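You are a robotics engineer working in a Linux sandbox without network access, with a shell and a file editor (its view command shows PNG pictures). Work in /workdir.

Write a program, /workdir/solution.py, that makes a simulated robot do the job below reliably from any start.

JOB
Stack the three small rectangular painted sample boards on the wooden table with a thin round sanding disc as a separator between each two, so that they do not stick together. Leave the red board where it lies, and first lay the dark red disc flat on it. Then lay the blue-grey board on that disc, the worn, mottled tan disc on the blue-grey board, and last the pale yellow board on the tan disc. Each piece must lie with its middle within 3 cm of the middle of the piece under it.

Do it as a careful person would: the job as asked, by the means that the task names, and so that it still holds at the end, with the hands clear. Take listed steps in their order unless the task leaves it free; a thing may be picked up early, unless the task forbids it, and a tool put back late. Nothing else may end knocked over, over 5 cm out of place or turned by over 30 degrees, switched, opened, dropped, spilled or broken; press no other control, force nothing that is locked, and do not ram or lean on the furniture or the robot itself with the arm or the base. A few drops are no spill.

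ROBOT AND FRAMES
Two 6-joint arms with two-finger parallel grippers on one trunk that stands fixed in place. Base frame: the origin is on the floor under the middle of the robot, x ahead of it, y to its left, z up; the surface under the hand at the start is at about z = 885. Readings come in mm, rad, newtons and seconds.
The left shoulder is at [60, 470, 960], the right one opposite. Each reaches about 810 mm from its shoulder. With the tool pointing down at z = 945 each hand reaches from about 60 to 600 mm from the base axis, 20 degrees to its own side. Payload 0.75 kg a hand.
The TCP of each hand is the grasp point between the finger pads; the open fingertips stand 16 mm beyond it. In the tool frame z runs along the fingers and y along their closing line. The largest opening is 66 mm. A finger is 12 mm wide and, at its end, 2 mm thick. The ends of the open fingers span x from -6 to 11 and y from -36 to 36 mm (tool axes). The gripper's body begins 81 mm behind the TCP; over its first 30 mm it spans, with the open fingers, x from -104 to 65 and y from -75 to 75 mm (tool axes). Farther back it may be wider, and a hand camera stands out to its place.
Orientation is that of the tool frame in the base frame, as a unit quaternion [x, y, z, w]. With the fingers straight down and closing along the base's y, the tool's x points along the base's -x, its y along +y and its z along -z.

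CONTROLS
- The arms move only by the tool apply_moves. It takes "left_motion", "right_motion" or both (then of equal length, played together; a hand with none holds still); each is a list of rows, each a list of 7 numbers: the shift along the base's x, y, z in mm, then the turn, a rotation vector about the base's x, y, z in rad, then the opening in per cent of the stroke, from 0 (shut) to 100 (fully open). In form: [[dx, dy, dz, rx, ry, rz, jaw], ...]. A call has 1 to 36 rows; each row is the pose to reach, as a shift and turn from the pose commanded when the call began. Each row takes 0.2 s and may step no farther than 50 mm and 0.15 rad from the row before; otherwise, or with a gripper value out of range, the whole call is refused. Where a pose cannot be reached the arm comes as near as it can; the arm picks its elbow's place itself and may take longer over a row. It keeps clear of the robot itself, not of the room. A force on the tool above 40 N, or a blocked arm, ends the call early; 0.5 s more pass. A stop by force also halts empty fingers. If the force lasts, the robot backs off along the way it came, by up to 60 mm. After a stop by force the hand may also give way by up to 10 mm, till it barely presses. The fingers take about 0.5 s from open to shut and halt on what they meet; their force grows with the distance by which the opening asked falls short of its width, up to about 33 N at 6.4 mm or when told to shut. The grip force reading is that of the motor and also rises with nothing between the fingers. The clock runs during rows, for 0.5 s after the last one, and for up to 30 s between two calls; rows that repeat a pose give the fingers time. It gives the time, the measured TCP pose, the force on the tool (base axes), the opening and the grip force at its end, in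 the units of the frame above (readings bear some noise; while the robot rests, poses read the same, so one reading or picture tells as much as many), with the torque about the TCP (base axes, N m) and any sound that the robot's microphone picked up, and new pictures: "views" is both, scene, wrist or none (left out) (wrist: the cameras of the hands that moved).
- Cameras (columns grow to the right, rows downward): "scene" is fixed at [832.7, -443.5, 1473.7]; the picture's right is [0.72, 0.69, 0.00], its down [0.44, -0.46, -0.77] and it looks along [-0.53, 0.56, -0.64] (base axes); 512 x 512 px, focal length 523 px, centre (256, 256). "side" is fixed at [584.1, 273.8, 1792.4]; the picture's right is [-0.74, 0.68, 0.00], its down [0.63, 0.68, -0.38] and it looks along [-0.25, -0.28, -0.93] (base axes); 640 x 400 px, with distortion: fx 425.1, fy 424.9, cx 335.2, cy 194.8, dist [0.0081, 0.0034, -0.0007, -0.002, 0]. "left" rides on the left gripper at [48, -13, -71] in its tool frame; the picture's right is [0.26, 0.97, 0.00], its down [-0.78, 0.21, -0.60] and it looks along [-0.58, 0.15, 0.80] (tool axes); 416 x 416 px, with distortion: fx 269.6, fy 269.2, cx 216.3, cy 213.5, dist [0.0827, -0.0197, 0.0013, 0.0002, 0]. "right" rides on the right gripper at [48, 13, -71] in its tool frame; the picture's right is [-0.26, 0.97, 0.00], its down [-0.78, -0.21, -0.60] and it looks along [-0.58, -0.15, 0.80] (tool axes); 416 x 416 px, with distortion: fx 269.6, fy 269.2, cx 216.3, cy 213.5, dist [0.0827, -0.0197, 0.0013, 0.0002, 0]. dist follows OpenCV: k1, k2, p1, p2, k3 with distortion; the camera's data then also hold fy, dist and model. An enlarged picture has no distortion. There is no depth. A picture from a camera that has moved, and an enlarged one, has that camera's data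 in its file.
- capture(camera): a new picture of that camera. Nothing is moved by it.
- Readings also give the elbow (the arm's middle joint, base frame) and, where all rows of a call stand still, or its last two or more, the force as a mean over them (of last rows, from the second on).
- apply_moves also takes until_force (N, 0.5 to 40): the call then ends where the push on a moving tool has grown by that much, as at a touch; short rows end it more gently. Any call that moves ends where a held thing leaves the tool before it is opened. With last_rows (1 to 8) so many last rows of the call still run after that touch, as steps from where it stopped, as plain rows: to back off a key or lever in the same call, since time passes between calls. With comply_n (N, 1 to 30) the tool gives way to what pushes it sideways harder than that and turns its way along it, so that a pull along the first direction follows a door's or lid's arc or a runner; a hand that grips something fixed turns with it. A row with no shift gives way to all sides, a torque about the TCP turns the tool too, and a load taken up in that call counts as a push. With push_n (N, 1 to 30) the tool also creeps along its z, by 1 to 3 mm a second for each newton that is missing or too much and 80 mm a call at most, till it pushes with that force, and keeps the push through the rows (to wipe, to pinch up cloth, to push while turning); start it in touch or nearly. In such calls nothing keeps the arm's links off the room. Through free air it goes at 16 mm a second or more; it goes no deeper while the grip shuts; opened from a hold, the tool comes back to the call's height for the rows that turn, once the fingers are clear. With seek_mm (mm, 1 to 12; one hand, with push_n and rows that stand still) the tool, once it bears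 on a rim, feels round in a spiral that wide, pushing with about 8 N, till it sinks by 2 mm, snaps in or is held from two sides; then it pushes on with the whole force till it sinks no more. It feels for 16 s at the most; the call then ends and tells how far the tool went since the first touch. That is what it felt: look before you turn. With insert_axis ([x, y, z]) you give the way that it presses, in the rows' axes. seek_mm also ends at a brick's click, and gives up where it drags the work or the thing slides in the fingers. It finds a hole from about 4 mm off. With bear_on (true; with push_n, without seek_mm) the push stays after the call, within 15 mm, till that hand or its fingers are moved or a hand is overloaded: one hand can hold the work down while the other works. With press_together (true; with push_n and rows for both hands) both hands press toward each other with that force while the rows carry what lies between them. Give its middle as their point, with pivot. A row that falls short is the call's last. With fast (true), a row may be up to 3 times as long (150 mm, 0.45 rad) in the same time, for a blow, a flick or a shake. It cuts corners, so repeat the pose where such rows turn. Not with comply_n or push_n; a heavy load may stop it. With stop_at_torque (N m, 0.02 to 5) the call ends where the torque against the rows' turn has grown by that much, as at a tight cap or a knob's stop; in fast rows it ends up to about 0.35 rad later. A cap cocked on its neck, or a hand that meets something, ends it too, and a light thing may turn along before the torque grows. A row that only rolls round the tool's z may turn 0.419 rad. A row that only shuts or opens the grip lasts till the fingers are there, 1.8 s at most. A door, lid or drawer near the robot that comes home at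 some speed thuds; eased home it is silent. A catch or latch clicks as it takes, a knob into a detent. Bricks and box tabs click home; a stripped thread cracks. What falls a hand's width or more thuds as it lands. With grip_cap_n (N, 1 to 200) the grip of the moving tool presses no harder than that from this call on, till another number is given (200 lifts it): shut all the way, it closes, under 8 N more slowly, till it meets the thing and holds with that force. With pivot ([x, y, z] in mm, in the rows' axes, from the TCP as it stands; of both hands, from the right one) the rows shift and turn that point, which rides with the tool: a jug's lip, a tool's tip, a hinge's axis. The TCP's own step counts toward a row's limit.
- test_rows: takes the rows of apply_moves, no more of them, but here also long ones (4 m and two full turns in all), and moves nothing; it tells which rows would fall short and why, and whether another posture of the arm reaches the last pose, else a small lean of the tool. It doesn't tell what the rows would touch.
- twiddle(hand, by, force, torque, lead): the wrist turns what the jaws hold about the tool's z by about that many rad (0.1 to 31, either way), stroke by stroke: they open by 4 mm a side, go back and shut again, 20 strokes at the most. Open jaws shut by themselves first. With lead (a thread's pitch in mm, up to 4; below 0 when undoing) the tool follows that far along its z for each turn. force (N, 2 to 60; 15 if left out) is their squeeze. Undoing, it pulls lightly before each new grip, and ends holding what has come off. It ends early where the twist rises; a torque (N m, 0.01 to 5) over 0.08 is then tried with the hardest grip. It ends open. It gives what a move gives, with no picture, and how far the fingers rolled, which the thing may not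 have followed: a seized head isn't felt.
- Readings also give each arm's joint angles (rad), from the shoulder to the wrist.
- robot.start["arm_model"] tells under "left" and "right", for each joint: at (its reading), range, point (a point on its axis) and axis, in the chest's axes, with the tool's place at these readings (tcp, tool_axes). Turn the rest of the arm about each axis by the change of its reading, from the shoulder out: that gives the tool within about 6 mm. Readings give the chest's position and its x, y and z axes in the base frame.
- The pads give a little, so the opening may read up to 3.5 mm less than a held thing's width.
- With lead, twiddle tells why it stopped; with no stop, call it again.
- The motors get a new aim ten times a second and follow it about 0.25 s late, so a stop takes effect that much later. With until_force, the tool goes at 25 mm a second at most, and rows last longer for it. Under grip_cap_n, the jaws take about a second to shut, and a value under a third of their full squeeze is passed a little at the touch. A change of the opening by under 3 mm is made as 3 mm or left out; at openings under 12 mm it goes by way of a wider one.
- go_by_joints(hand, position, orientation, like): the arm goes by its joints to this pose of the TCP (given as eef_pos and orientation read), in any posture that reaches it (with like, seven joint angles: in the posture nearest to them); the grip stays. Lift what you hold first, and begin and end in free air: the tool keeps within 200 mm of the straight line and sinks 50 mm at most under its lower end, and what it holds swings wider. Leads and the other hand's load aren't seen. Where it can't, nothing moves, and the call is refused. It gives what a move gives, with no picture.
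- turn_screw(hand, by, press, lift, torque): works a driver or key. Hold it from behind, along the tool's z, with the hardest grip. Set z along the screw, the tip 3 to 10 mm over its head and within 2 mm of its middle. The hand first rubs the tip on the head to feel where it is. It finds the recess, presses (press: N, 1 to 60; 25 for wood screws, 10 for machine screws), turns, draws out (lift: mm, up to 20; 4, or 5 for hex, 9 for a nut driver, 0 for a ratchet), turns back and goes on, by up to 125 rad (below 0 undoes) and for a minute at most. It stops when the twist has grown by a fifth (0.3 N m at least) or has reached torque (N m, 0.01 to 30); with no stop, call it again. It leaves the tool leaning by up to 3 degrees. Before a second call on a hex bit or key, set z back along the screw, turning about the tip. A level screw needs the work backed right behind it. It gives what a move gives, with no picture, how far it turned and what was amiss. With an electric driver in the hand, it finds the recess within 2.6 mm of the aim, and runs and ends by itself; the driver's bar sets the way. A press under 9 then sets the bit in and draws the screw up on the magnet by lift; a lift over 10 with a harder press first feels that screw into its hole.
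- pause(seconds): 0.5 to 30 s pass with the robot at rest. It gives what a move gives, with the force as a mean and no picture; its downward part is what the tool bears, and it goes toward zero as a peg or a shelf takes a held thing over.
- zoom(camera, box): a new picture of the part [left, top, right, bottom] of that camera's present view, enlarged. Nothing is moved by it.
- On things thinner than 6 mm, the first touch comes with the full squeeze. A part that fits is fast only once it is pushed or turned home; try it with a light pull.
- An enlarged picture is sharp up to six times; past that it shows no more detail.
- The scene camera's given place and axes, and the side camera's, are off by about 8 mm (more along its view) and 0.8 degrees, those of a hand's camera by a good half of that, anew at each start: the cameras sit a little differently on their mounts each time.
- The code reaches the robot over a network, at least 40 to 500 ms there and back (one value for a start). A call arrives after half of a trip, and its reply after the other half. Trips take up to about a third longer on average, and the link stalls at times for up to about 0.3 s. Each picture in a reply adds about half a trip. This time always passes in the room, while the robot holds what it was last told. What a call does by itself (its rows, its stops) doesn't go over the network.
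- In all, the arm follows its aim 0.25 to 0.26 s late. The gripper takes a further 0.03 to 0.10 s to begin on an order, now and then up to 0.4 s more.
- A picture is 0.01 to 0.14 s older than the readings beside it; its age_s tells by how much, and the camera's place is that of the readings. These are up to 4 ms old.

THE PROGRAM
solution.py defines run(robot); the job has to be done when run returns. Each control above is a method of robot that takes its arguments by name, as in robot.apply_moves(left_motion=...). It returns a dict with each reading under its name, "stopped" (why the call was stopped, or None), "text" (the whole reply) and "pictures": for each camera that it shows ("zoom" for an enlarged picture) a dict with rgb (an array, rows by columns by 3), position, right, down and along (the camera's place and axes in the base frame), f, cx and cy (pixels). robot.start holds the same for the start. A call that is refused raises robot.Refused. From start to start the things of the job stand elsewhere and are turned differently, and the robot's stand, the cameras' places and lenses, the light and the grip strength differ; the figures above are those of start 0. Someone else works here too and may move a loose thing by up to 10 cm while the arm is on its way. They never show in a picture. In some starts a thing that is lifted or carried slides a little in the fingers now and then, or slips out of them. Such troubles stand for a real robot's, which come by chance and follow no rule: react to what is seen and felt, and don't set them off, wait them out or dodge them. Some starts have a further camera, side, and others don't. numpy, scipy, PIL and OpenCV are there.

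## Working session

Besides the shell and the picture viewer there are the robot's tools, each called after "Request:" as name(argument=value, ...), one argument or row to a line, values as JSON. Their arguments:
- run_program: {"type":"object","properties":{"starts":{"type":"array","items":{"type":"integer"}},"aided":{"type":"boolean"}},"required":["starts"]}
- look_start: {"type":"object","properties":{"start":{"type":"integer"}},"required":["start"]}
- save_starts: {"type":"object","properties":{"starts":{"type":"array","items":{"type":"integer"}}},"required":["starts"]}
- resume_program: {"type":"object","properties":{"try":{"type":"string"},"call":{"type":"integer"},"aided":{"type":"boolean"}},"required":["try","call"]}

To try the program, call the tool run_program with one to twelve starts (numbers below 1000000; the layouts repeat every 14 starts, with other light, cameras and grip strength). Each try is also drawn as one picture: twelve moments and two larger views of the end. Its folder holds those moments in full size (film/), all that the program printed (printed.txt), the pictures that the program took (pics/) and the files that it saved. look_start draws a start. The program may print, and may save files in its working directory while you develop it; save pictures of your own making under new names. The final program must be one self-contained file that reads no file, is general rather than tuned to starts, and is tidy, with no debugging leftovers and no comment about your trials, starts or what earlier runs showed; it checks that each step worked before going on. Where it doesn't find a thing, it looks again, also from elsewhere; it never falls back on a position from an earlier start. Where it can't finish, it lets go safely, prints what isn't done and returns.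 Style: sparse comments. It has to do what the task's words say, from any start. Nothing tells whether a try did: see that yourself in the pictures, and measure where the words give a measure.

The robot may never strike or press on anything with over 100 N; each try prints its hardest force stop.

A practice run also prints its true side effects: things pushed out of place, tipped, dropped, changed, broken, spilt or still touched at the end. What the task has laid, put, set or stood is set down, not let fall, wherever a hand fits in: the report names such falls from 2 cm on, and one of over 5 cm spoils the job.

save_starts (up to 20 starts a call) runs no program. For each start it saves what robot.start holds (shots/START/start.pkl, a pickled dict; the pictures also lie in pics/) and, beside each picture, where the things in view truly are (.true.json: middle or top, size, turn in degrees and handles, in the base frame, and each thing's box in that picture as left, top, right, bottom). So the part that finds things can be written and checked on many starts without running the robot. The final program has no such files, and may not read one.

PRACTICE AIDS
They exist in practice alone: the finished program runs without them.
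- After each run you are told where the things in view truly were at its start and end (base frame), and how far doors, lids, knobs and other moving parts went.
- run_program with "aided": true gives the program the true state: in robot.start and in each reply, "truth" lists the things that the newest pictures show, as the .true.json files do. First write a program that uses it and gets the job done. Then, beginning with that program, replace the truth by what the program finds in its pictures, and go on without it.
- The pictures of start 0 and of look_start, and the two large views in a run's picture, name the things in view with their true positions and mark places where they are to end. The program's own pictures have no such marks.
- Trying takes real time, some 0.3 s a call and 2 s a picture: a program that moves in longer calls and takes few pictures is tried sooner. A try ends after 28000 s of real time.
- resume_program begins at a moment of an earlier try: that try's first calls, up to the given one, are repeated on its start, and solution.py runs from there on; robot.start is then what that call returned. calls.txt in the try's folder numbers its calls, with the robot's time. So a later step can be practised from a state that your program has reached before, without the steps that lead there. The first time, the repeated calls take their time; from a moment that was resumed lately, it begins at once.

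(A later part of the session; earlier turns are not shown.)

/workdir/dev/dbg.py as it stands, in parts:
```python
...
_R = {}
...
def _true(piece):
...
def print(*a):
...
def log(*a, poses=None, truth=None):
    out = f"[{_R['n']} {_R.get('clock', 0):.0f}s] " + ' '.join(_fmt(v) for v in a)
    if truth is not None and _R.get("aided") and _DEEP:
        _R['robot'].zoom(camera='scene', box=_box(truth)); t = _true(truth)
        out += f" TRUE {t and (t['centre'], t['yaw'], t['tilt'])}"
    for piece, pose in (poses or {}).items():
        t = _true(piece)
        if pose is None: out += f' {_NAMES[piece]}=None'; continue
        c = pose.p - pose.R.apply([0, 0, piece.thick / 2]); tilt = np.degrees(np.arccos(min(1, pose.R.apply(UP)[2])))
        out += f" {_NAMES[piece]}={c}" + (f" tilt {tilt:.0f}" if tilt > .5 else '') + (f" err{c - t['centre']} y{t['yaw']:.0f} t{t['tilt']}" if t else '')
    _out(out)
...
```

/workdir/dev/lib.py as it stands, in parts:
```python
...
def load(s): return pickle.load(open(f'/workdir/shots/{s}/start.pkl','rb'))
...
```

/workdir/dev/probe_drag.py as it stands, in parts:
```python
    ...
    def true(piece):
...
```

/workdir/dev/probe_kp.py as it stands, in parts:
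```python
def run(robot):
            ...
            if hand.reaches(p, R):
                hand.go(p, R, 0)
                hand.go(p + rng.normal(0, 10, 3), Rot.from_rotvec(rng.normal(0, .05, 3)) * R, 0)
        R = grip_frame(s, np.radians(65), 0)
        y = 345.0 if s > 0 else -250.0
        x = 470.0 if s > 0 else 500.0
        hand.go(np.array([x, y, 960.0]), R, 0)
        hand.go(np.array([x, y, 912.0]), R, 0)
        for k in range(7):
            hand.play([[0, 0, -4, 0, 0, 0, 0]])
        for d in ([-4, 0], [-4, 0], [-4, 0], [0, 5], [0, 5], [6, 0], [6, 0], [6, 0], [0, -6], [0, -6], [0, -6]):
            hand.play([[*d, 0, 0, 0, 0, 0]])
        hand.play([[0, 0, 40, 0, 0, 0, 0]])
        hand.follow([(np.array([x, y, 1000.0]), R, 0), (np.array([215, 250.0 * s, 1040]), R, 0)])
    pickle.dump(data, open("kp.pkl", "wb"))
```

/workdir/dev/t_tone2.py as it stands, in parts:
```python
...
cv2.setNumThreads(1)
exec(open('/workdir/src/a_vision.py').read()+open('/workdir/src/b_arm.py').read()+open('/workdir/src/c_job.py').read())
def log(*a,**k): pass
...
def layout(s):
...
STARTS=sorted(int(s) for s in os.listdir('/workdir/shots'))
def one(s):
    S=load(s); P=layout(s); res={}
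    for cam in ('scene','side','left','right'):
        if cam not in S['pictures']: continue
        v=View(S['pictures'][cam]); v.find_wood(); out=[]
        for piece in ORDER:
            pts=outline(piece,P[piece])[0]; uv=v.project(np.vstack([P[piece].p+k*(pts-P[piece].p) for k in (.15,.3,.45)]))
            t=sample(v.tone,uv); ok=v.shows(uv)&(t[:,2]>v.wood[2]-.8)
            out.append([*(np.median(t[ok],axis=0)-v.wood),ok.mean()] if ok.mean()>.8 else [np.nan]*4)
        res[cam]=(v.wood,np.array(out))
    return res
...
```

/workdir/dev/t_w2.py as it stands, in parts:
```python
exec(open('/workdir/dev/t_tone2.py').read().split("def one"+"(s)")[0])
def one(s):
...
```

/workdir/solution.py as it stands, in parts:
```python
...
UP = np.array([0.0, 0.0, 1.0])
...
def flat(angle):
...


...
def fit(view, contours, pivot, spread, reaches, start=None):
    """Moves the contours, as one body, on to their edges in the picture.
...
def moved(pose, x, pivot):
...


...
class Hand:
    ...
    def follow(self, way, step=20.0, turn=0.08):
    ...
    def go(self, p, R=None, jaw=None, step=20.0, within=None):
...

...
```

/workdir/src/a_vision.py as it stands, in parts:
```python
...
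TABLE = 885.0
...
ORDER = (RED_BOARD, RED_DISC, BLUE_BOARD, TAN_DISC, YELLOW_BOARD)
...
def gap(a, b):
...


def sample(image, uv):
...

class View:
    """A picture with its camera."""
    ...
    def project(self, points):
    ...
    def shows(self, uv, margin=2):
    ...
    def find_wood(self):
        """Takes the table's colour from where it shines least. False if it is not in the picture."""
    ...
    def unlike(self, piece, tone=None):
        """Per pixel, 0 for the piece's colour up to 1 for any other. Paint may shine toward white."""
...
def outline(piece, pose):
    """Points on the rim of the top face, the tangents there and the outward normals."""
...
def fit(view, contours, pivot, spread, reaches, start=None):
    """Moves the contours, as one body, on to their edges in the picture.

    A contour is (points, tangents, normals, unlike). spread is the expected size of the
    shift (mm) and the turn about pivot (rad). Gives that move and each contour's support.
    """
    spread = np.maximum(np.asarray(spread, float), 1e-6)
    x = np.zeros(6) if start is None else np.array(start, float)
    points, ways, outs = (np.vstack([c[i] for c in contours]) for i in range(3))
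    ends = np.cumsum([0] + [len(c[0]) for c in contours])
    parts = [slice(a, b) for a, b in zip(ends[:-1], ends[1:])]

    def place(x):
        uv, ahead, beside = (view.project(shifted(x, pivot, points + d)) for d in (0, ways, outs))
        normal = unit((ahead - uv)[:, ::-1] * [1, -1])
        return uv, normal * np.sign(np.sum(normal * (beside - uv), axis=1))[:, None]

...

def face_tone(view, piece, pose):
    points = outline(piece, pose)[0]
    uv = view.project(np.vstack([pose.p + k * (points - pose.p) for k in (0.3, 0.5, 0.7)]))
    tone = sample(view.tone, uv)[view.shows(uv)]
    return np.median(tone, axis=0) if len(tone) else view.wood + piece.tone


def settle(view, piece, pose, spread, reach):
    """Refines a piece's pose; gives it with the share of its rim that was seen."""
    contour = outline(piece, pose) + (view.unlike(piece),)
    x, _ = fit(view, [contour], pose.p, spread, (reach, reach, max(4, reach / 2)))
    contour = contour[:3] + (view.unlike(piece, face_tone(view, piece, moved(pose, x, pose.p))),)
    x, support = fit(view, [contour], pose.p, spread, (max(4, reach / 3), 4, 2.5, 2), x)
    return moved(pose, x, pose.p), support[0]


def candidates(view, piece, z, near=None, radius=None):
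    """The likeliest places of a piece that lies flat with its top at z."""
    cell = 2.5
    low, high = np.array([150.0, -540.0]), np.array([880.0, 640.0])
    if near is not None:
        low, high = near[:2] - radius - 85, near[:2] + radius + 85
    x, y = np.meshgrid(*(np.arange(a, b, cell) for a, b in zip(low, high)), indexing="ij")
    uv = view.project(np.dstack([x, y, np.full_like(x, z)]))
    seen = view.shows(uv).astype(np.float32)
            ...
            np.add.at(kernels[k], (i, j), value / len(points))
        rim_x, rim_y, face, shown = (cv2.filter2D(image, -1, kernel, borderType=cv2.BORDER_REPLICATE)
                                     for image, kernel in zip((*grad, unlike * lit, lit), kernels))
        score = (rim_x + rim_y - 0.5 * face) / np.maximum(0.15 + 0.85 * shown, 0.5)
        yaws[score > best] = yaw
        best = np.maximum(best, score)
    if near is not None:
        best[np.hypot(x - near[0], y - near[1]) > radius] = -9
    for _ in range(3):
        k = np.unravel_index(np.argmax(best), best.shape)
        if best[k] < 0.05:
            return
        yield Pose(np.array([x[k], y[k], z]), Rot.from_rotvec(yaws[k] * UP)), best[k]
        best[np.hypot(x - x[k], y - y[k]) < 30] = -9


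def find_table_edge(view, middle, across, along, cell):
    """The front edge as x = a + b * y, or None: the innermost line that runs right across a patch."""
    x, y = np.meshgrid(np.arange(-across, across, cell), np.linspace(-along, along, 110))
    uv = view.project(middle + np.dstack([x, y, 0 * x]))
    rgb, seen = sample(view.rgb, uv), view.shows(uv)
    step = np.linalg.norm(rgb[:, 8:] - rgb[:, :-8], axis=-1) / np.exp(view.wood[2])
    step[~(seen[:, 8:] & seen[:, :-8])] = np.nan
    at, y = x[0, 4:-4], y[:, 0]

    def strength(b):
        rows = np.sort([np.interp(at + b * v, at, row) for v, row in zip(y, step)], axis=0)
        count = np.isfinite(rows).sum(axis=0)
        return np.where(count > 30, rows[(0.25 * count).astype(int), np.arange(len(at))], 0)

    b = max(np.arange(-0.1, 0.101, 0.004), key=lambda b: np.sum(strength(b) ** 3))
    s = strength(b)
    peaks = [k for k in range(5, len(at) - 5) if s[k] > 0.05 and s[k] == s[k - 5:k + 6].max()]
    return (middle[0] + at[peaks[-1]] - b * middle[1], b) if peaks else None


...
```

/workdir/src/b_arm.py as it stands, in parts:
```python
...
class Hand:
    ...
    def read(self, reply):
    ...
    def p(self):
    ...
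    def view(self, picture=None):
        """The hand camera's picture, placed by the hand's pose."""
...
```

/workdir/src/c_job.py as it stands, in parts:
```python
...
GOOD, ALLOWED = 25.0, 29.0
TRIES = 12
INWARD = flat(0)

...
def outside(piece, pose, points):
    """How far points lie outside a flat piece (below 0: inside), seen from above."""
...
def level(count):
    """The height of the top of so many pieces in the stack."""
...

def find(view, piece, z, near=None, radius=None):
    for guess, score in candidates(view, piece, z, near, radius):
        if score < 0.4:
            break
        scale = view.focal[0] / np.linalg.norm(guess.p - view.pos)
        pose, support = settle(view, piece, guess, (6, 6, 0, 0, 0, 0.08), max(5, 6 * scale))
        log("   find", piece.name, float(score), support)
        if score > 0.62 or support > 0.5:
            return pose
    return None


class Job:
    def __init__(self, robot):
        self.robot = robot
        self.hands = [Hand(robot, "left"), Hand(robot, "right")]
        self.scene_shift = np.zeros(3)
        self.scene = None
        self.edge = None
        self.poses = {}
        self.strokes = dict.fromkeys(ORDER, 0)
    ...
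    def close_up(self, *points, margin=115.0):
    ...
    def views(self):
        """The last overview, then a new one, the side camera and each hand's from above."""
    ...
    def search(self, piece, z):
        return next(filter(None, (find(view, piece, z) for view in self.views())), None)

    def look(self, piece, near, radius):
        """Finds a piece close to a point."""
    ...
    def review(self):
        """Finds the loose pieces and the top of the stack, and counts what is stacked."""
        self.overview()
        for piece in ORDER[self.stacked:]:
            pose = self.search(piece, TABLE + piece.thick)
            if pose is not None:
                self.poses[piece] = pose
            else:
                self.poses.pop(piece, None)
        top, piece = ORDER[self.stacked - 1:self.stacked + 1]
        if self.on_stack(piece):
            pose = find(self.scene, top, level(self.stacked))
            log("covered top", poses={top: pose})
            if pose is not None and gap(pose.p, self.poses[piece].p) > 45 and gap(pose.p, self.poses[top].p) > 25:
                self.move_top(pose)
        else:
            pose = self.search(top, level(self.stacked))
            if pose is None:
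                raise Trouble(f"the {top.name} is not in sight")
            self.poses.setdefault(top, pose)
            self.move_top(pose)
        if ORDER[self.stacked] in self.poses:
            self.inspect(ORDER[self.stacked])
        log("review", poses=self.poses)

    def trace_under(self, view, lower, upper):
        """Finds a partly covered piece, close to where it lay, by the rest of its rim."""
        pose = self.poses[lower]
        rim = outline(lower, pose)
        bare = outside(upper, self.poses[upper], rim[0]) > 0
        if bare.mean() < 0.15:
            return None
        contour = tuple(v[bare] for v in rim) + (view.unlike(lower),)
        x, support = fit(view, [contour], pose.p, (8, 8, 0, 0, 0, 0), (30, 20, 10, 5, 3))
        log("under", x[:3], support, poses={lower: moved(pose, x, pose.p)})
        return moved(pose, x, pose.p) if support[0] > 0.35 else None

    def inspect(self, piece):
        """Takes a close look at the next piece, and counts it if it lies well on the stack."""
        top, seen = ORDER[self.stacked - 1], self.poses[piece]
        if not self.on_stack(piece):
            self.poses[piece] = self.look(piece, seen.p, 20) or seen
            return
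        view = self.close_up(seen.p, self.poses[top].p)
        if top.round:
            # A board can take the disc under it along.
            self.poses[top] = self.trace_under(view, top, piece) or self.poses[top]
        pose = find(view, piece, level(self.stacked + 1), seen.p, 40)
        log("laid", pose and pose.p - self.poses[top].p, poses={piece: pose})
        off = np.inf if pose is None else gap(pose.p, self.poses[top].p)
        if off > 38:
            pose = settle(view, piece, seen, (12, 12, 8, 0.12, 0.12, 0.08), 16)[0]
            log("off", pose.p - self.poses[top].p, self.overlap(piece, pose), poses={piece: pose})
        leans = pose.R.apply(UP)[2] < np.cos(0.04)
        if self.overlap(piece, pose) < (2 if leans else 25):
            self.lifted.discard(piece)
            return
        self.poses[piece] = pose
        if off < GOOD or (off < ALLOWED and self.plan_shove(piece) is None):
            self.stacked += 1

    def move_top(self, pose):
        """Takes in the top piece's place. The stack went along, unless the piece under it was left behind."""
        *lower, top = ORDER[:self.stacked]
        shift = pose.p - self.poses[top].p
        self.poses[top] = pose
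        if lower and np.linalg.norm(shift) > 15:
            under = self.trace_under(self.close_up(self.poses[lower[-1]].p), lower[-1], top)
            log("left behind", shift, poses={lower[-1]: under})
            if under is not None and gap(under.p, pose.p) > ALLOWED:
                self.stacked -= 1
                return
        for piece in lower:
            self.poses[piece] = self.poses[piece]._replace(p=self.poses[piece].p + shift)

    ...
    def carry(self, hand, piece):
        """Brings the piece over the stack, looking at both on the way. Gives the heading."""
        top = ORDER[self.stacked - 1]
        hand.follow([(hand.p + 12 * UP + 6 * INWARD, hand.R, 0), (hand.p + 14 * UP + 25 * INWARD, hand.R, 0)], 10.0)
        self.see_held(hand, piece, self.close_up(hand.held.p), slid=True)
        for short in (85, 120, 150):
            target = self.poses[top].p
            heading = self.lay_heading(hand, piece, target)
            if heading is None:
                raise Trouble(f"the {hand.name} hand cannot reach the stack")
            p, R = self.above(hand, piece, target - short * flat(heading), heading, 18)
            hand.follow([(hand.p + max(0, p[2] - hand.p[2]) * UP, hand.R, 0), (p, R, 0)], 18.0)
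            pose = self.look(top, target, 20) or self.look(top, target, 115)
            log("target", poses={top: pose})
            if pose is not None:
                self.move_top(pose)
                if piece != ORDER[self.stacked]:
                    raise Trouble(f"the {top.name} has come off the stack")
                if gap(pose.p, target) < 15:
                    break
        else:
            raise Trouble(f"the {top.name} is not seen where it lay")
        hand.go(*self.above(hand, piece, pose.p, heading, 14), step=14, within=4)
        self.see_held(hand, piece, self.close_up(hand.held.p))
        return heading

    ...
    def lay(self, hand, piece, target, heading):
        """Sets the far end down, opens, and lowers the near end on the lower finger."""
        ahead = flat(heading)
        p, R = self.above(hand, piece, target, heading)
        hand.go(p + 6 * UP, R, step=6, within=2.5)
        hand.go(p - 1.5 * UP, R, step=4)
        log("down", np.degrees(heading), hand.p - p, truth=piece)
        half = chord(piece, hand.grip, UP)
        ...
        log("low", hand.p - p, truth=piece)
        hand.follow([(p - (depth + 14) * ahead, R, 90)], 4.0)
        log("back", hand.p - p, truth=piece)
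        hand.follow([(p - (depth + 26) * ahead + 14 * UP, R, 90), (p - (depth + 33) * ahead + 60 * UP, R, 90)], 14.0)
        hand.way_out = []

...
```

View /workdir/view/a.png

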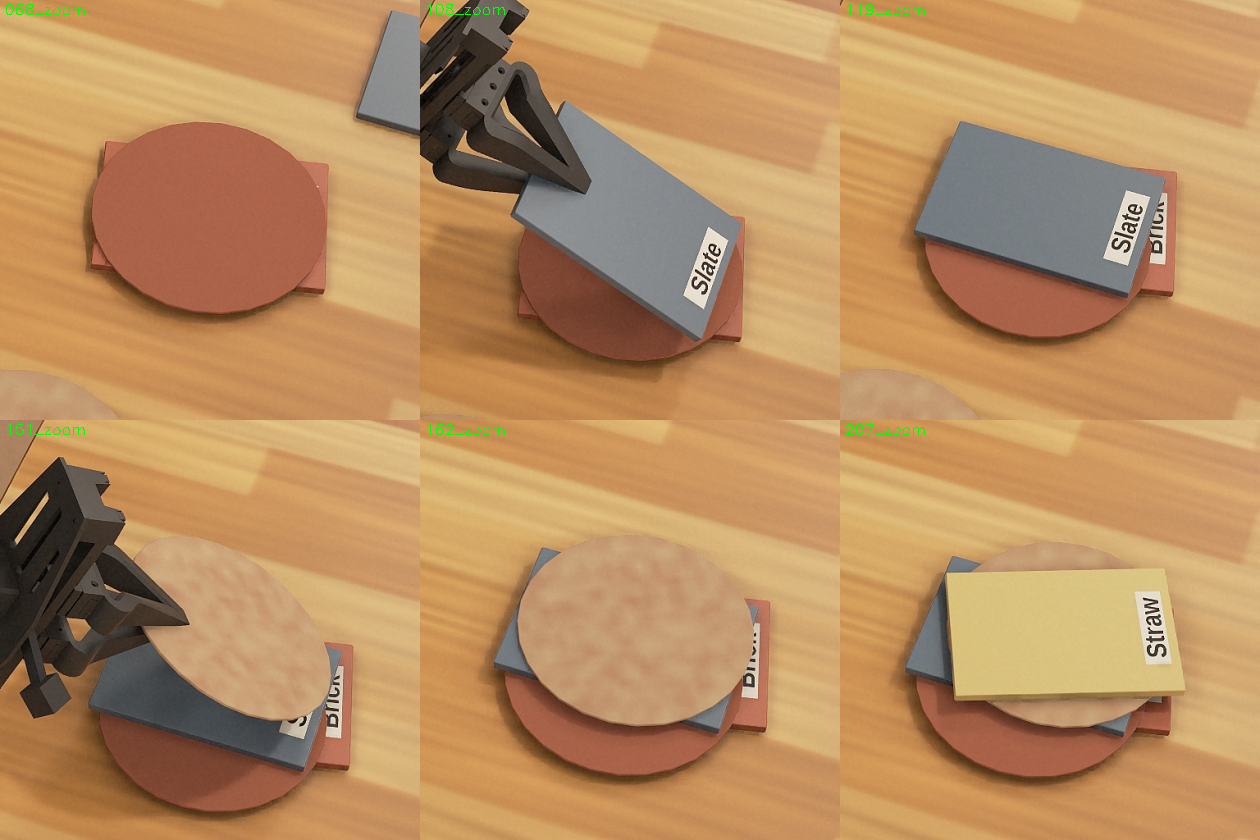

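```bash
cd /workdir
cat > dev/t_false.py <<'E'
import sys
exec(open('/workdir/dev/t_tone2.py').read().split("def one"+"(s)")[0].replace("for _ in range(3):\n        k = np","XX"))
src=open('/workdir/src/a_vision.py').read(); exec(src[src.index("def candidates"):src.index("def find_table_edge")].replace("range(3)","range(7)"))
def one(s):
    S=load(s); P=layout(s); out=[]
    for ci,cam in enumerate(('scene','side','left','right')):
        if cam not in S['pictures'] or (ci and s%3): continue
        v=View(S['pictures'][cam])
        if not v.find_wood(): continue
        for k,piece in enumerate(ORDER):
            u=v.unlike(piece); first=True
            for guess,score in candidates(v,piece,TABLE+piece.thick):
                if score<.35: break
                scale = v.focal[0] / np.linalg.norm(guess.p - v.pos)
                pose, support = settle(v, piece, guess, (6, 6, 0, 0, 0, 0.08), max(5, 6 * scale))
                pts=outline(piece,pose)[0]; uv=v.project(np.vstack([pose.p+q*(pts-pose.p) for q in (.3,.5,.7)]))
                f=sample(u,uv)[v.shows(uv)]
                if not len(f): continue
                near=min(range(5),key=lambda j:gap(P[ORDER[j]].p,pose.p)); d=gap(P[ORDER[near]].p,pose.p)
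                kind=(0 if first else 3) if near==k and d<65 else 1 if d<50 else 2
                if kind==0: first=False
                out.append([s,ci,k,kind,score,support,*np.percentile(f,[25,50])])
    return out
with Pool(2) as p: A=np.array(sum(p.map(one,STARTS),[]))
np.save('/workdir/dev/false.npy',A)
E
time python3 dev/t_false.py && python3 - <<'E'
import numpy as np
np.set_printoptions(precision=2,suppress=True,linewidth=200)
A=np.load('/workdir/dev/false.npy')
for ci in range(4):
  for k in range(5):
    for kind,n in ((0,'true'),(1,'other piece'),(2,'false')):
        a=A[(A[:,1]==ci)&(A[:,2]==k)&(A[:,3]==kind)]
        if len(a): print(ci,k,f'{n:12s}',len(a),'score',np.percentile(a[:,4],[0,50,100]),'sup',np.percentile(a[:,5],[0,50,100]),'q25',np.percentile(a[:,6],[0,5,50,95,100]),'q50',np.percentile(a[:,7],[0,5,50,95,100]))
E
```

```text
0 0 true         134 score [0.73 0.88 0.92] sup [0.52 0.82 1.  ] q25 [0.   0.   0.02 0.08 0.21] q50 [0.   0.01 0.03 0.1  0.22]
0 0 other piece  251 score [0.35 0.43 0.51] sup [0.2  0.33 0.53] q25 [0.01 0.03 0.07 0.11 0.19] q50 [0.02 0.03 0.08 0.12 0.21]
0 0 false        96 score [0.35 0.4  0.5 ] sup [0.24 0.5  0.87] q25 [0.01 0.08 0.42 0.68 0.74] q50 [0.06 0.1  0.43 0.69 0.77]
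0 1 true         134 score [0.8  0.96 0.98] sup [0.49 1.   1.  ] q25 [0.   0.   0.02 0.06 0.15] q50 [0.   0.01 0.03 0.07 0.16]
0 2 true         134 score [0.83 0.92 0.95] sup [0.5  0.94 1.  ] q25 [0.   0.01 0.06 0.15 0.24] q50 [0.   0.01 0.07 0.16 0.25]
0 2 false        10 score [0.35 0.4  0.56] sup [0.26 0.46 0.63] q25 [0.34 0.35 0.47 0.71 0.73] q50 [0.36 0.37 0.5  0.76 0.78]
0 3 true         134 score [0.7  0.94 0.97] sup [0.62 0.93 1.  ] q25 [0.01 0.01 0.04 0.11 0.38] q50 [0.01 0.02 0.05 0.13 0.41]
0 3 false        9 score [0.35 0.41 0.49] sup [0.26 0.38 0.47] q25 [0.14 0.14 0.2  0.28 0.31] q50 [0.16 0.17 0.2  0.29 0.32]
0 4 true         134 score [0.87 0.94 0.95] sup [0.49 0.99 1.  ] q25 [0.   0.   0.01 0.08 0.1 ] q50 [0.   0.   0.01 0.09 0.15]
0 4 false        155 score [0.35 0.39 0.53] sup [0.02 0.5  0.84] q25 [0.2  0.27 0.49 0.73 0.79] q50 [0.21 0.29 0.56 0.75 0.84]
1 0 true         46 score [0.42 0.89 0.9 ] sup [0.46 0.77 0.86] q25 [0.   0.   0.01 0.05 0.09] q50 [0.   0.   0.02 0.07 0.1 ]
1 0 other piece  74 score [0.36 0.45 0.65] sup [0.25 0.38 0.54] q25 [0.02 0.03 0.07 0.11 0.13] q50 [0.02 0.03 0.08 0.11 0.13]
1 0 false        32 score [0.35 0.4  0.56] sup [0.4  0.5  0.85] q25 [0.06 0.32 0.43 0.57 0.6 ] q50 [0.34 0.34 0.45 0.57 0.64]
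1 1 true         44 score [0.44 0.87 0.97] sup [0.6  0.88 1.  ] q25 [0.   0.   0.01 0.05 0.1 ] q50 [0.   0.01 0.01 0.08 0.11]
1 1 other piece  1 score [0.37 0.37 0.37] sup [0.46 0.46 0.46] q25 [0.13 0.13 0.13 0.13 0.13] q50 [0.14 0.14 0.14 0.14 0.14]
1 2 true         46 score [0.84 0.93 0.95] sup [0.84 0.92 0.97] q25 [0.   0.   0.01 0.07 0.09] q50 [0.   0.   0.01 0.07 0.13]
1 2 false        4 score [0.35 0.36 0.39] sup [0.31 0.48 0.5 ] q25 [0.64 0.64 0.65 0.7  0.71] q50 [0.65 0.65 0.65 0.7  0.71]
1 3 true         45 score [0.53 0.93 0.97] sup [0.48 0.93 0.99] q25 [0.01 0.01 0.02 0.14 0.18] q50 [0.01 0.01 0.03 0.16 0.2 ]
1 3 false        9 score [0.35 0.37 0.47] sup [0.17 0.28 0.46] q25 [0.1  0.11 0.14 0.25 0.28] q50 [0.1  0.12 0.16 0.28 0.32]
1 4 true         46 score [0.86 0.93 0.95] sup [0.8  0.99 1.  ] q25 [0.   0.   0.02 0.07 0.14] q50 [0.   0.01 0.02 0.08 0.16]
1 4 false        85 score [0.35 0.38 0.55] sup [0.   0.5  0.78] q25 [0.25 0.26 0.34 0.61 0.76] q50 [0.26 0.3  0.39 0.64 0.78]
2 0 true         15 score [0.36 0.51 0.83] sup [0.24 0.45 0.7 ] q25 [0.   0.   0.01 0.02 0.03] q50 [0.   0.01 0.01 0.7  0.82]
2 0 other piece  74 score [0.35 0.41 0.58] sup [0.12 0.25 0.61] q25 [0.03 0.05 0.09 0.13 0.17] q50 [0.03 0.06 0.1  0.15 0.33]
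2 0 false        70 score [0.35 0.4  0.55] sup [0.   0.47 0.63] q25 [0.01 0.34 0.53 0.8  0.93] q50 [0.01 0.36 0.6  0.82 0.96]
2 1 true         45 score [0.61 0.91 0.97] sup [0.36 0.65 1.  ] q25 [0.01 0.01 0.03 0.08 0.09] q50 [0.01 0.01 0.04 0.1  0.11]
2 1 other piece  2 score [0.46 0.5  0.54] sup [0.17 0.19 0.21] q25 [0.06 0.06 0.08 0.11 0.11] q50 [0.07 0.08 0.1  0.12 0.12]
2 1 false        1 score [0.38 0.38 0.38] sup [0.14 0.14 0.14] q25 [0.07 0.07 0.07 0.07 0.07] q50 [0.07 0.07 0.07 0.07 0.07]
2 2 true         45 score [0.44 0.87 0.94] sup [0.4  0.74 0.99] q25 [0.   0.02 0.05 0.09 0.1 ] q50 [0.   0.02 0.05 0.1  0.11]
2 2 false        6 score [0.38 0.38 0.4 ] sup [0.33 0.46 0.54] q25 [0.05 0.05 0.67 0.78 0.8 ] q50 [0.05 0.05 0.73 0.82 0.82]
2 3 false        4 score [0.35 0.36 0.37] sup [0.12 0.25 0.3 ] q25 [0.24 0.25 0.4  0.55 0.56] q50 [0.41 0.42 0.49 0.57 0.58]
2 4 false        75 score [0.35 0.39 0.52] sup [0.12 0.38 0.63] q25 [0.33 0.38 0.48 0.85 0.88] q50 [0.38 0.41 0.51 0.85 0.89]
3 0 true         2 score [0.39 0.4  0.41] sup [0.52 0.59 0.65] q25 [0.09 0.09 0.11 0.14 0.14] q50 [0.32 0.32 0.35 0.38 0.38]
3 0 false        34 score [0.35 0.38 0.52] sup [0.31 0.46 0.79] q25 [0.33 0.34 0.39 0.51 0.68] q50 [0.35 0.36 0.42 0.62 0.72]
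3 2 false        22 score [0.35 0.39 0.51] sup [0.23 0.48 0.57] q25 [0.48 0.5  0.57 0.83 0.83] q50 [0.5  0.52 0.59 0.84 0.85]
3 3 true         46 score [0.7  0.89 0.93] sup [0.3  0.58 1.  ] q25 [0.05 0.05 0.09 0.16 0.16] q50 [0.06 0.07 0.12 0.18 0.19]
3 3 false        4 score [0.35 0.36 0.37] sup [0.16 0.34 0.36] q25 [0.29 0.33 0.58 0.63 0.63] q50 [0.37 0.41 0.63 0.67 0.67]
3 4 true         46 score [0.6  0.87 0.94] sup [0.45 0.56 0.98] q25 [0.   0.   0.02 0.07 0.09] q50 [0.   0.   0.03 0.09 0.12]
3 4 false        61 score [0.35 0.39 0.67] sup [0.   0.4  0.63] q25 [0.01 0.05 0.55 0.86 0.89] q50 [0.03 0.09 0.57 0.89 0.96]
real	6m19.026s
user	11m59.533s
sys	0m15.098s
```

```bash
cd /workdir && python3 - <<'E'
import numpy as np
A=np.load('/workdir/dev/false.npy')
b=A[(A[:,3]>0)&(A[:,3]<3)&(A[:,4]>.4)&(A[:,5]>.5)&(A[:,6]<.3)]
np.set_printoptions(precision=2,suppress=True,linewidth=200); print(b)
s=open('src/a_vision.py').read()
old=s[s.index("def face_tone"):s.index("def settle")]
new='''def on_face(view, image, piece, pose):
    """The values of an image at points spread over a piece's face."""
    points = outline(piece, pose)[0]
    uv = view.project(np.vstack([pose.p + k * (points - pose.p) for k in (0.3, 0.5, 0.7)]))
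    return sample(image, uv)[view.shows(uv)]


def face_tone(view, piece, pose):
    tone = on_face(view, view.tone, piece, pose)
    return np.median(tone, axis=0) if len(tone) else view.wood + piece.tone


'''
s=s.replace(old,new); open('src/a_vision.py','w').write(s)
s=open('src/c_job.py').read()
old=s[s.index("def find(view"):s.index("class Job")]
new='''def find(view, piece, z, near=None, radius=None):
    """A piece's pose, or None. A partial match counts only near a known place and in the right colour."""
    for guess, score in candidates(view, piece, z, near, radius):
        if score < (CLEAR if near is None else PARTIAL):
            break
        scale = view.focal[0] / np.linalg.norm(guess.p - view.pos)
        pose, support = settle(view, piece, guess, (6, 6, 0, 0, 0, 0.08), max(5, 6 * scale))
        alike = on_face(view, view.unlike(piece), piece, pose) < 0.25
        log("   find", piece.name, float(score), support, float(alike.mean()))
        if score >= CLEAR or (support > 0.5 and alike.sum() > 0.25 * len(alike)):
            return pose
    return None


'''
s=s.replace(old,new)
s=s.replace("TRIES = 12\n","CLEAR, PARTIAL = 0.62, 0.4\nSTRAY = 115.0\nTRIES = 12\n")
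s=s.replace('''        return next(filter(None, (find(view, piece, z) for view in self.views())), None)
''','''        for view in self.views():
            pose = find(view, piece, z)
            if pose is None and piece in self.poses:
                pose = find(view, piece, z, self.poses[piece].p, STRAY)
            if pose is not None:
                return pose
        return None
''')
s=s.replace("pose = find(self.scene, top, level(self.stacked))\n","pose = find(self.scene, top, level(self.stacked), self.poses[top].p, STRAY)\n")
s=s.replace("self.look(top, target, 115)","self.look(top, target, STRAY)")
open('src/c_job.py','w').write(s)
E
grep -n "truth\b" dev/dbg.py | head; python3 - <<'E'
import json,glob
print(open(glob.glob('/workdir/shots/0/pics/*scene*.true.json')[0]).read()[:900])
E
```

```text
[[     6.        0.        0.        1.        0.46      0.52      0.08      0.09]
 [     6.        0.        0.        2.        0.41      0.51      0.08      0.09]
 [     9.        0.        0.        2.        0.5       0.52      0.28      0.3 ]
 [600006.        1.        0.        1.        0.45      0.54      0.08      0.1 ]
 [600009.        1.        0.        1.        0.59      0.54      0.13      0.13]
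 [600018.        0.        0.        2.        0.4       0.59      0.08      0.09]
 [600033.        1.        4.        2.        0.45      0.61      0.25      0.3 ]
 [600033.        1.        4.        2.        0.43      0.51      0.26      0.3 ]
 [600033.        1.        4.        2.        0.42      0.61      0.25      0.32]
 [600034.        0.        4.        2.        0.43      0.61      0.28      0.3 ]
 [600036.        0.        4.        2.        0.43      0.62      0.27      0.28]
 [600039.        1.        4.        2.        0.53      0.59      0.27      0.32]
 [600039.        1.        4.        2.        0.48      0.54      0.27      0.4 ]
 [600049.        0.        0.        1.        0.48      0.52      0.06      0.07]
 [600063.        1.        0.        1.        0.46      0.54      0.08      0.09]
 [600074.        0.        0.        2.        0.41      0.5       0.3       0.31]
 [600089.        0.        4.        2.        0.46      0.5       0.28      0.36]
 [600105.        0.        4.        2.        0.44      0.57      0.28      0.29]]
8:    for t in _R.get('truth') or []:
30:def log(*a, poses=None, truth=None):
32:    if truth is not None and _R.get("aided") and _DEEP:
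33:        _R['robot'].zoom(camera='scene', box=_box(truth)); t = _true(truth)
48:            if o.get('truth') is not None: _R['truth'] = o['truth']
57:    _R.update(n=0, robot=_Spy(robot), aided='truth' in robot.start, truth=robot.start.get('truth'))
{"time_s": 0.0, "things": [{"name": "new sanding disc", "centre": [383.0, 225.0, 886.0], "size": [128.0, 128.0, 2.0], "yaw": 127.0, "tilt": 0, "foot_top_z": [885.0, 887.0], "box": [300, 211, 368, 253]}, {"name": "brick sample board", "centre": [448.0, 45.0, 888.0], "size": [85.0, 125.0, 6.0], "yaw": 110.0, "tilt": 0, "foot_top_z": [885.0, 891.0], "box": [251, 267, 341, 324]}, {"name": "slate sample board", "centre": [557.0, 254.0, 888.0], "size": [85.0, 125.0, 6.0], "yaw": 90.0, "tilt": 0, "foot_top_z": [885.0, 891.0], "box": [379, 239, 468, 296]}, {"name": "used sanding disc", "centre": [390.0, -120.0, 886.0], "size": [128.0, 128.0, 2.0], "yaw": 90.0, "tilt": 0, "foot_top_z": [885.0, 887.0], "box": [154, 300, 238, 364]}, {"name": "straw sample board", "centre": [554.0, -136.0, 888.0], "size": [85.0, 125.0, 6.0], "yaw": 90.0, "tilt": 0, "foot_top_z": [885.0, 891.0], "box": [212, 356, 323
```

```bash
cd /workdir && python3 - <<'E'
s=open('src/c_job.py').read()
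old=s[s.index("    def trace_under("):s.index("    def inspect(")]
new='''    def trace_under(self, view, lower, upper, pose, needed=0.35):
        """Finds a partly covered piece, close to a pose, by the rest of its rim."""
        best, most = None, 0
        for shift in [0 * UP] + [20 * flat(a) for a in np.radians(np.arange(0, 360, 60))]:
            guess = pose._replace(p=pose.p + shift)
            for reaches in ((24, 16, 10), (10, 5, 3)):
                rim = outline(lower, guess)
                bare = outside(upper, self.poses[upper], rim[0]) > 0
                if bare.mean() < 0.15:
                    break
                contour = tuple(v[bare] for v in rim) + (view.unlike(lower),)
                x, (support,) = fit(view, [contour], guess.p, (8, 8, 0, 0, 0, 0), reaches)
                guess = moved(guess, x, guess.p)
            else:
                seen = support * bare.mean() - 0.002 * gap(guess.p, pose.p)
                if support > needed and seen > most:
                    best, most = guess, seen
        log("under", most, best and best.p - pose.p, poses={lower: best})
        return best

'''
s=s.replace(old,new)
s=s.replace('''and gap(pose.p, self.poses[top].p) > 25:
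                self.move_top(pose)
''','''and gap(pose.p, self.poses[top].p) > 25:
                self.move_top(self.trace_under(self.close_up(pose.p), top, piece, pose, 0.6) or self.poses[top])
''')
s=s.replace("self.trace_under(view, top, piece) or","self.trace_under(view, top, piece, self.poses[top]) or")
s=s.replace('''            under = self.trace_under(self.close_up(self.poses[lower[-1]].p), lower[-1], top)
''','''            under = self.poses[lower[-1]]
            under = self.trace_under(self.close_up(under.p), lower[-1], top, under)
''')
s=s.replace('''        hand.follow([(p - (depth + 14) * ahead, R, 90)], 4.0)
        log("back", hand.p - p, truth=piece)
''','''        for k in (1/3, 2/3, 1) if _DEEP else (1,):
            hand.follow([(p - k * (depth + 14) * ahead, R, 90)], 4.0)
            log("back", hand.p - p, truth=piece)
''')
s=s.replace('''        hand.go(p + 6 * UP, R, step=6, within=2.5)
''','''        hand.go(p + 6 * UP, R, step=6, within=2.5)
        log("over", target, truth=piece)
''')
open('src/c_job.py','w').write(s)
s=open('dev/dbg.py').read()
s=s.replace('''        out += f" TRUE {t and (t['centre'], t['yaw'], t['tilt'])}"
''','''        u = _true(ORDER[ORDER.index(truth) - 1])
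        out += f" TRUE {t and (t['centre'], t['yaw'], t['tilt'])} UNDER {u and (u['centre'], u['yaw'], u['tilt'])}"
''')
s=s.replace('''and _R.get("aided") and _DEEP:''','''and _R.get("aided") and _DEEP and a[0] not in ("lifted", "shut"):''')
open('dev/dbg.py','w').write(s)
E
dev/build.sh; echo "_DEEP = True" >> solution.py
```

```text
(no output)
```

Request:
run_program(
  starts=[600032,210013,27],
  aided=true,
)

```text
start 600032: the program ran to its end; ended at 339 s after 215 calls; force stops 0; side effects: none; picture: runs/042_start600032/film.png
truly, at the start (base frame, mm): new sanding disc middle [445.0, 236.0, 886.0], turned -121.0 degrees; brick sample board middle [484.0, 69.0, 888.0], turned 103.0 degrees; slate sample board middle [603.0, 208.0, 888.0], turned 90.0 degrees; used sanding disc middle [440.0, -120.0, 886.0], turned 90.0 degrees; straw sample board middle [595.0, -184.0, 888.0], turned 90.0 degrees
truly, at the end (base frame, mm): new sanding disc middle [482.0, 68.0, 892.0], turned -118.0 degrees; brick sample board middle [484.0, 69.0, 888.0], turned 103.0 degrees; slate sample board middle [487.0, 68.0, 896.0], turned 91.0 degrees; used sanding disc middle [483.0, 73.0, 900.0], turned 123.0 degrees; straw sample board middle [491.0, 73.0, 904.0], turned 114.0 degrees
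The dark red disc lies 3 mm from the middle of the red board.
The blue-grey board lies 5 mm from the middle of the dark red disc.
The tan disc lies 6 mm from the middle of the blue-grey board.
The pale yellow board lies 8 mm from the middle of the tan disc.

start 210013: the program ran to its end; ended at 314 s after 230 calls; force stops 0; side effects: none; picture: runs/042_start210013/film.png
truly, at the start (base frame, mm): new sanding disc middle [369.0, 310.0, 886.0], turned 15.0 degrees; brick sample board middle [420.0, 105.0, 888.0], turned -102.0 degrees; slate sample board middle [526.0, 343.0, 888.0], turned 90.0 degrees; used sanding disc middle [390.0, -20.0, 886.0], turned 90.0 degrees; straw sample board middle [530.0, -7.0, 888.0], turned 90.0 degrees
truly, at the end (base frame, mm): new sanding disc middle [415.0, 104.0, 892.0], turned 11.0 degrees; brick sample board middle [411.0, 105.0, 888.0], turned -102.0 degrees; slate sample board middle [414.0, 106.0, 896.0], turned 91.0 degrees; used sanding disc middle [410.0, 101.0, 900.0], turned 127.0 degrees; straw sample board middle [409.0, 102.0, 904.0], turned 115.0 degrees
NOTE 29 left hand out of reach, approached as far as the arm can: row 9 (row 9: the arm would meet t
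NOTE 80 left hand out of reach, approached as far as the arm can: row 9 (row 9: the arm would meet t
The dark red disc lies 7 mm from the middle of the red board.
The blue-grey board lies 2 mm from the middle of the dark red disc.
The tan disc lies 6 mm from the middle of the blue-grey board.
The pale yellow board lies 3 mm from the middle of the tan disc.

start 27: the program ran to its end; ended at 504 s after 322 calls; force stops 0; side effects: none; picture: runs/042_start27/film.png
truly, at the start (base frame, mm): new sanding disc middle [369.0, 310.0, 886.0], turned 15.0 degrees; brick sample board middle [420.0, 105.0, 888.0], turned -102.0 degrees; slate sample board middle [526.0, 343.0, 888.0], turned 90.0 degrees; used sanding disc middle [390.0, -20.0, 886.0], turned 90.0 degrees; straw sample board middle [530.0, -7.0, 888.0], turned 90.0 degrees
truly, at the end (base frame, mm): new sanding disc middle [421.0, 105.0, 892.0], turned -1.0 degrees; brick sample board middle [420.0, 105.0, 888.0], turned -102.0 degrees; slate sample board middle [421.0, 103.0, 896.0], turned 89.0 degrees; used sanding disc middle [420.0, 104.0, 900.0], turned 122.0 degrees; straw sample board middle [422.0, 106.0, 904.0], turned 113.0 degrees
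While at the dark red disc: the dark red disc did not follow the fingertips.
NOTE 49 left hand out of reach, approached as far as the arm can: row 10 (row 10: the arm would meet
NOTE 116 left hand out of reach, approached as far as the arm can: row 10 (row 10: the arm would mee
While at the tan disc: the tan disc did not follow the fingertips.
While at the tan disc: the tan disc did not follow the fingertips.
The dark red disc lies 2 mm from the middle of the red board.
The blue-grey board lies 2 mm from the middle of the dark red disc.
The tan disc lies 1 mm from the middle of the blue-grey board.
The pale yellow board lies 3 mm from the middle of the tan disc.
```

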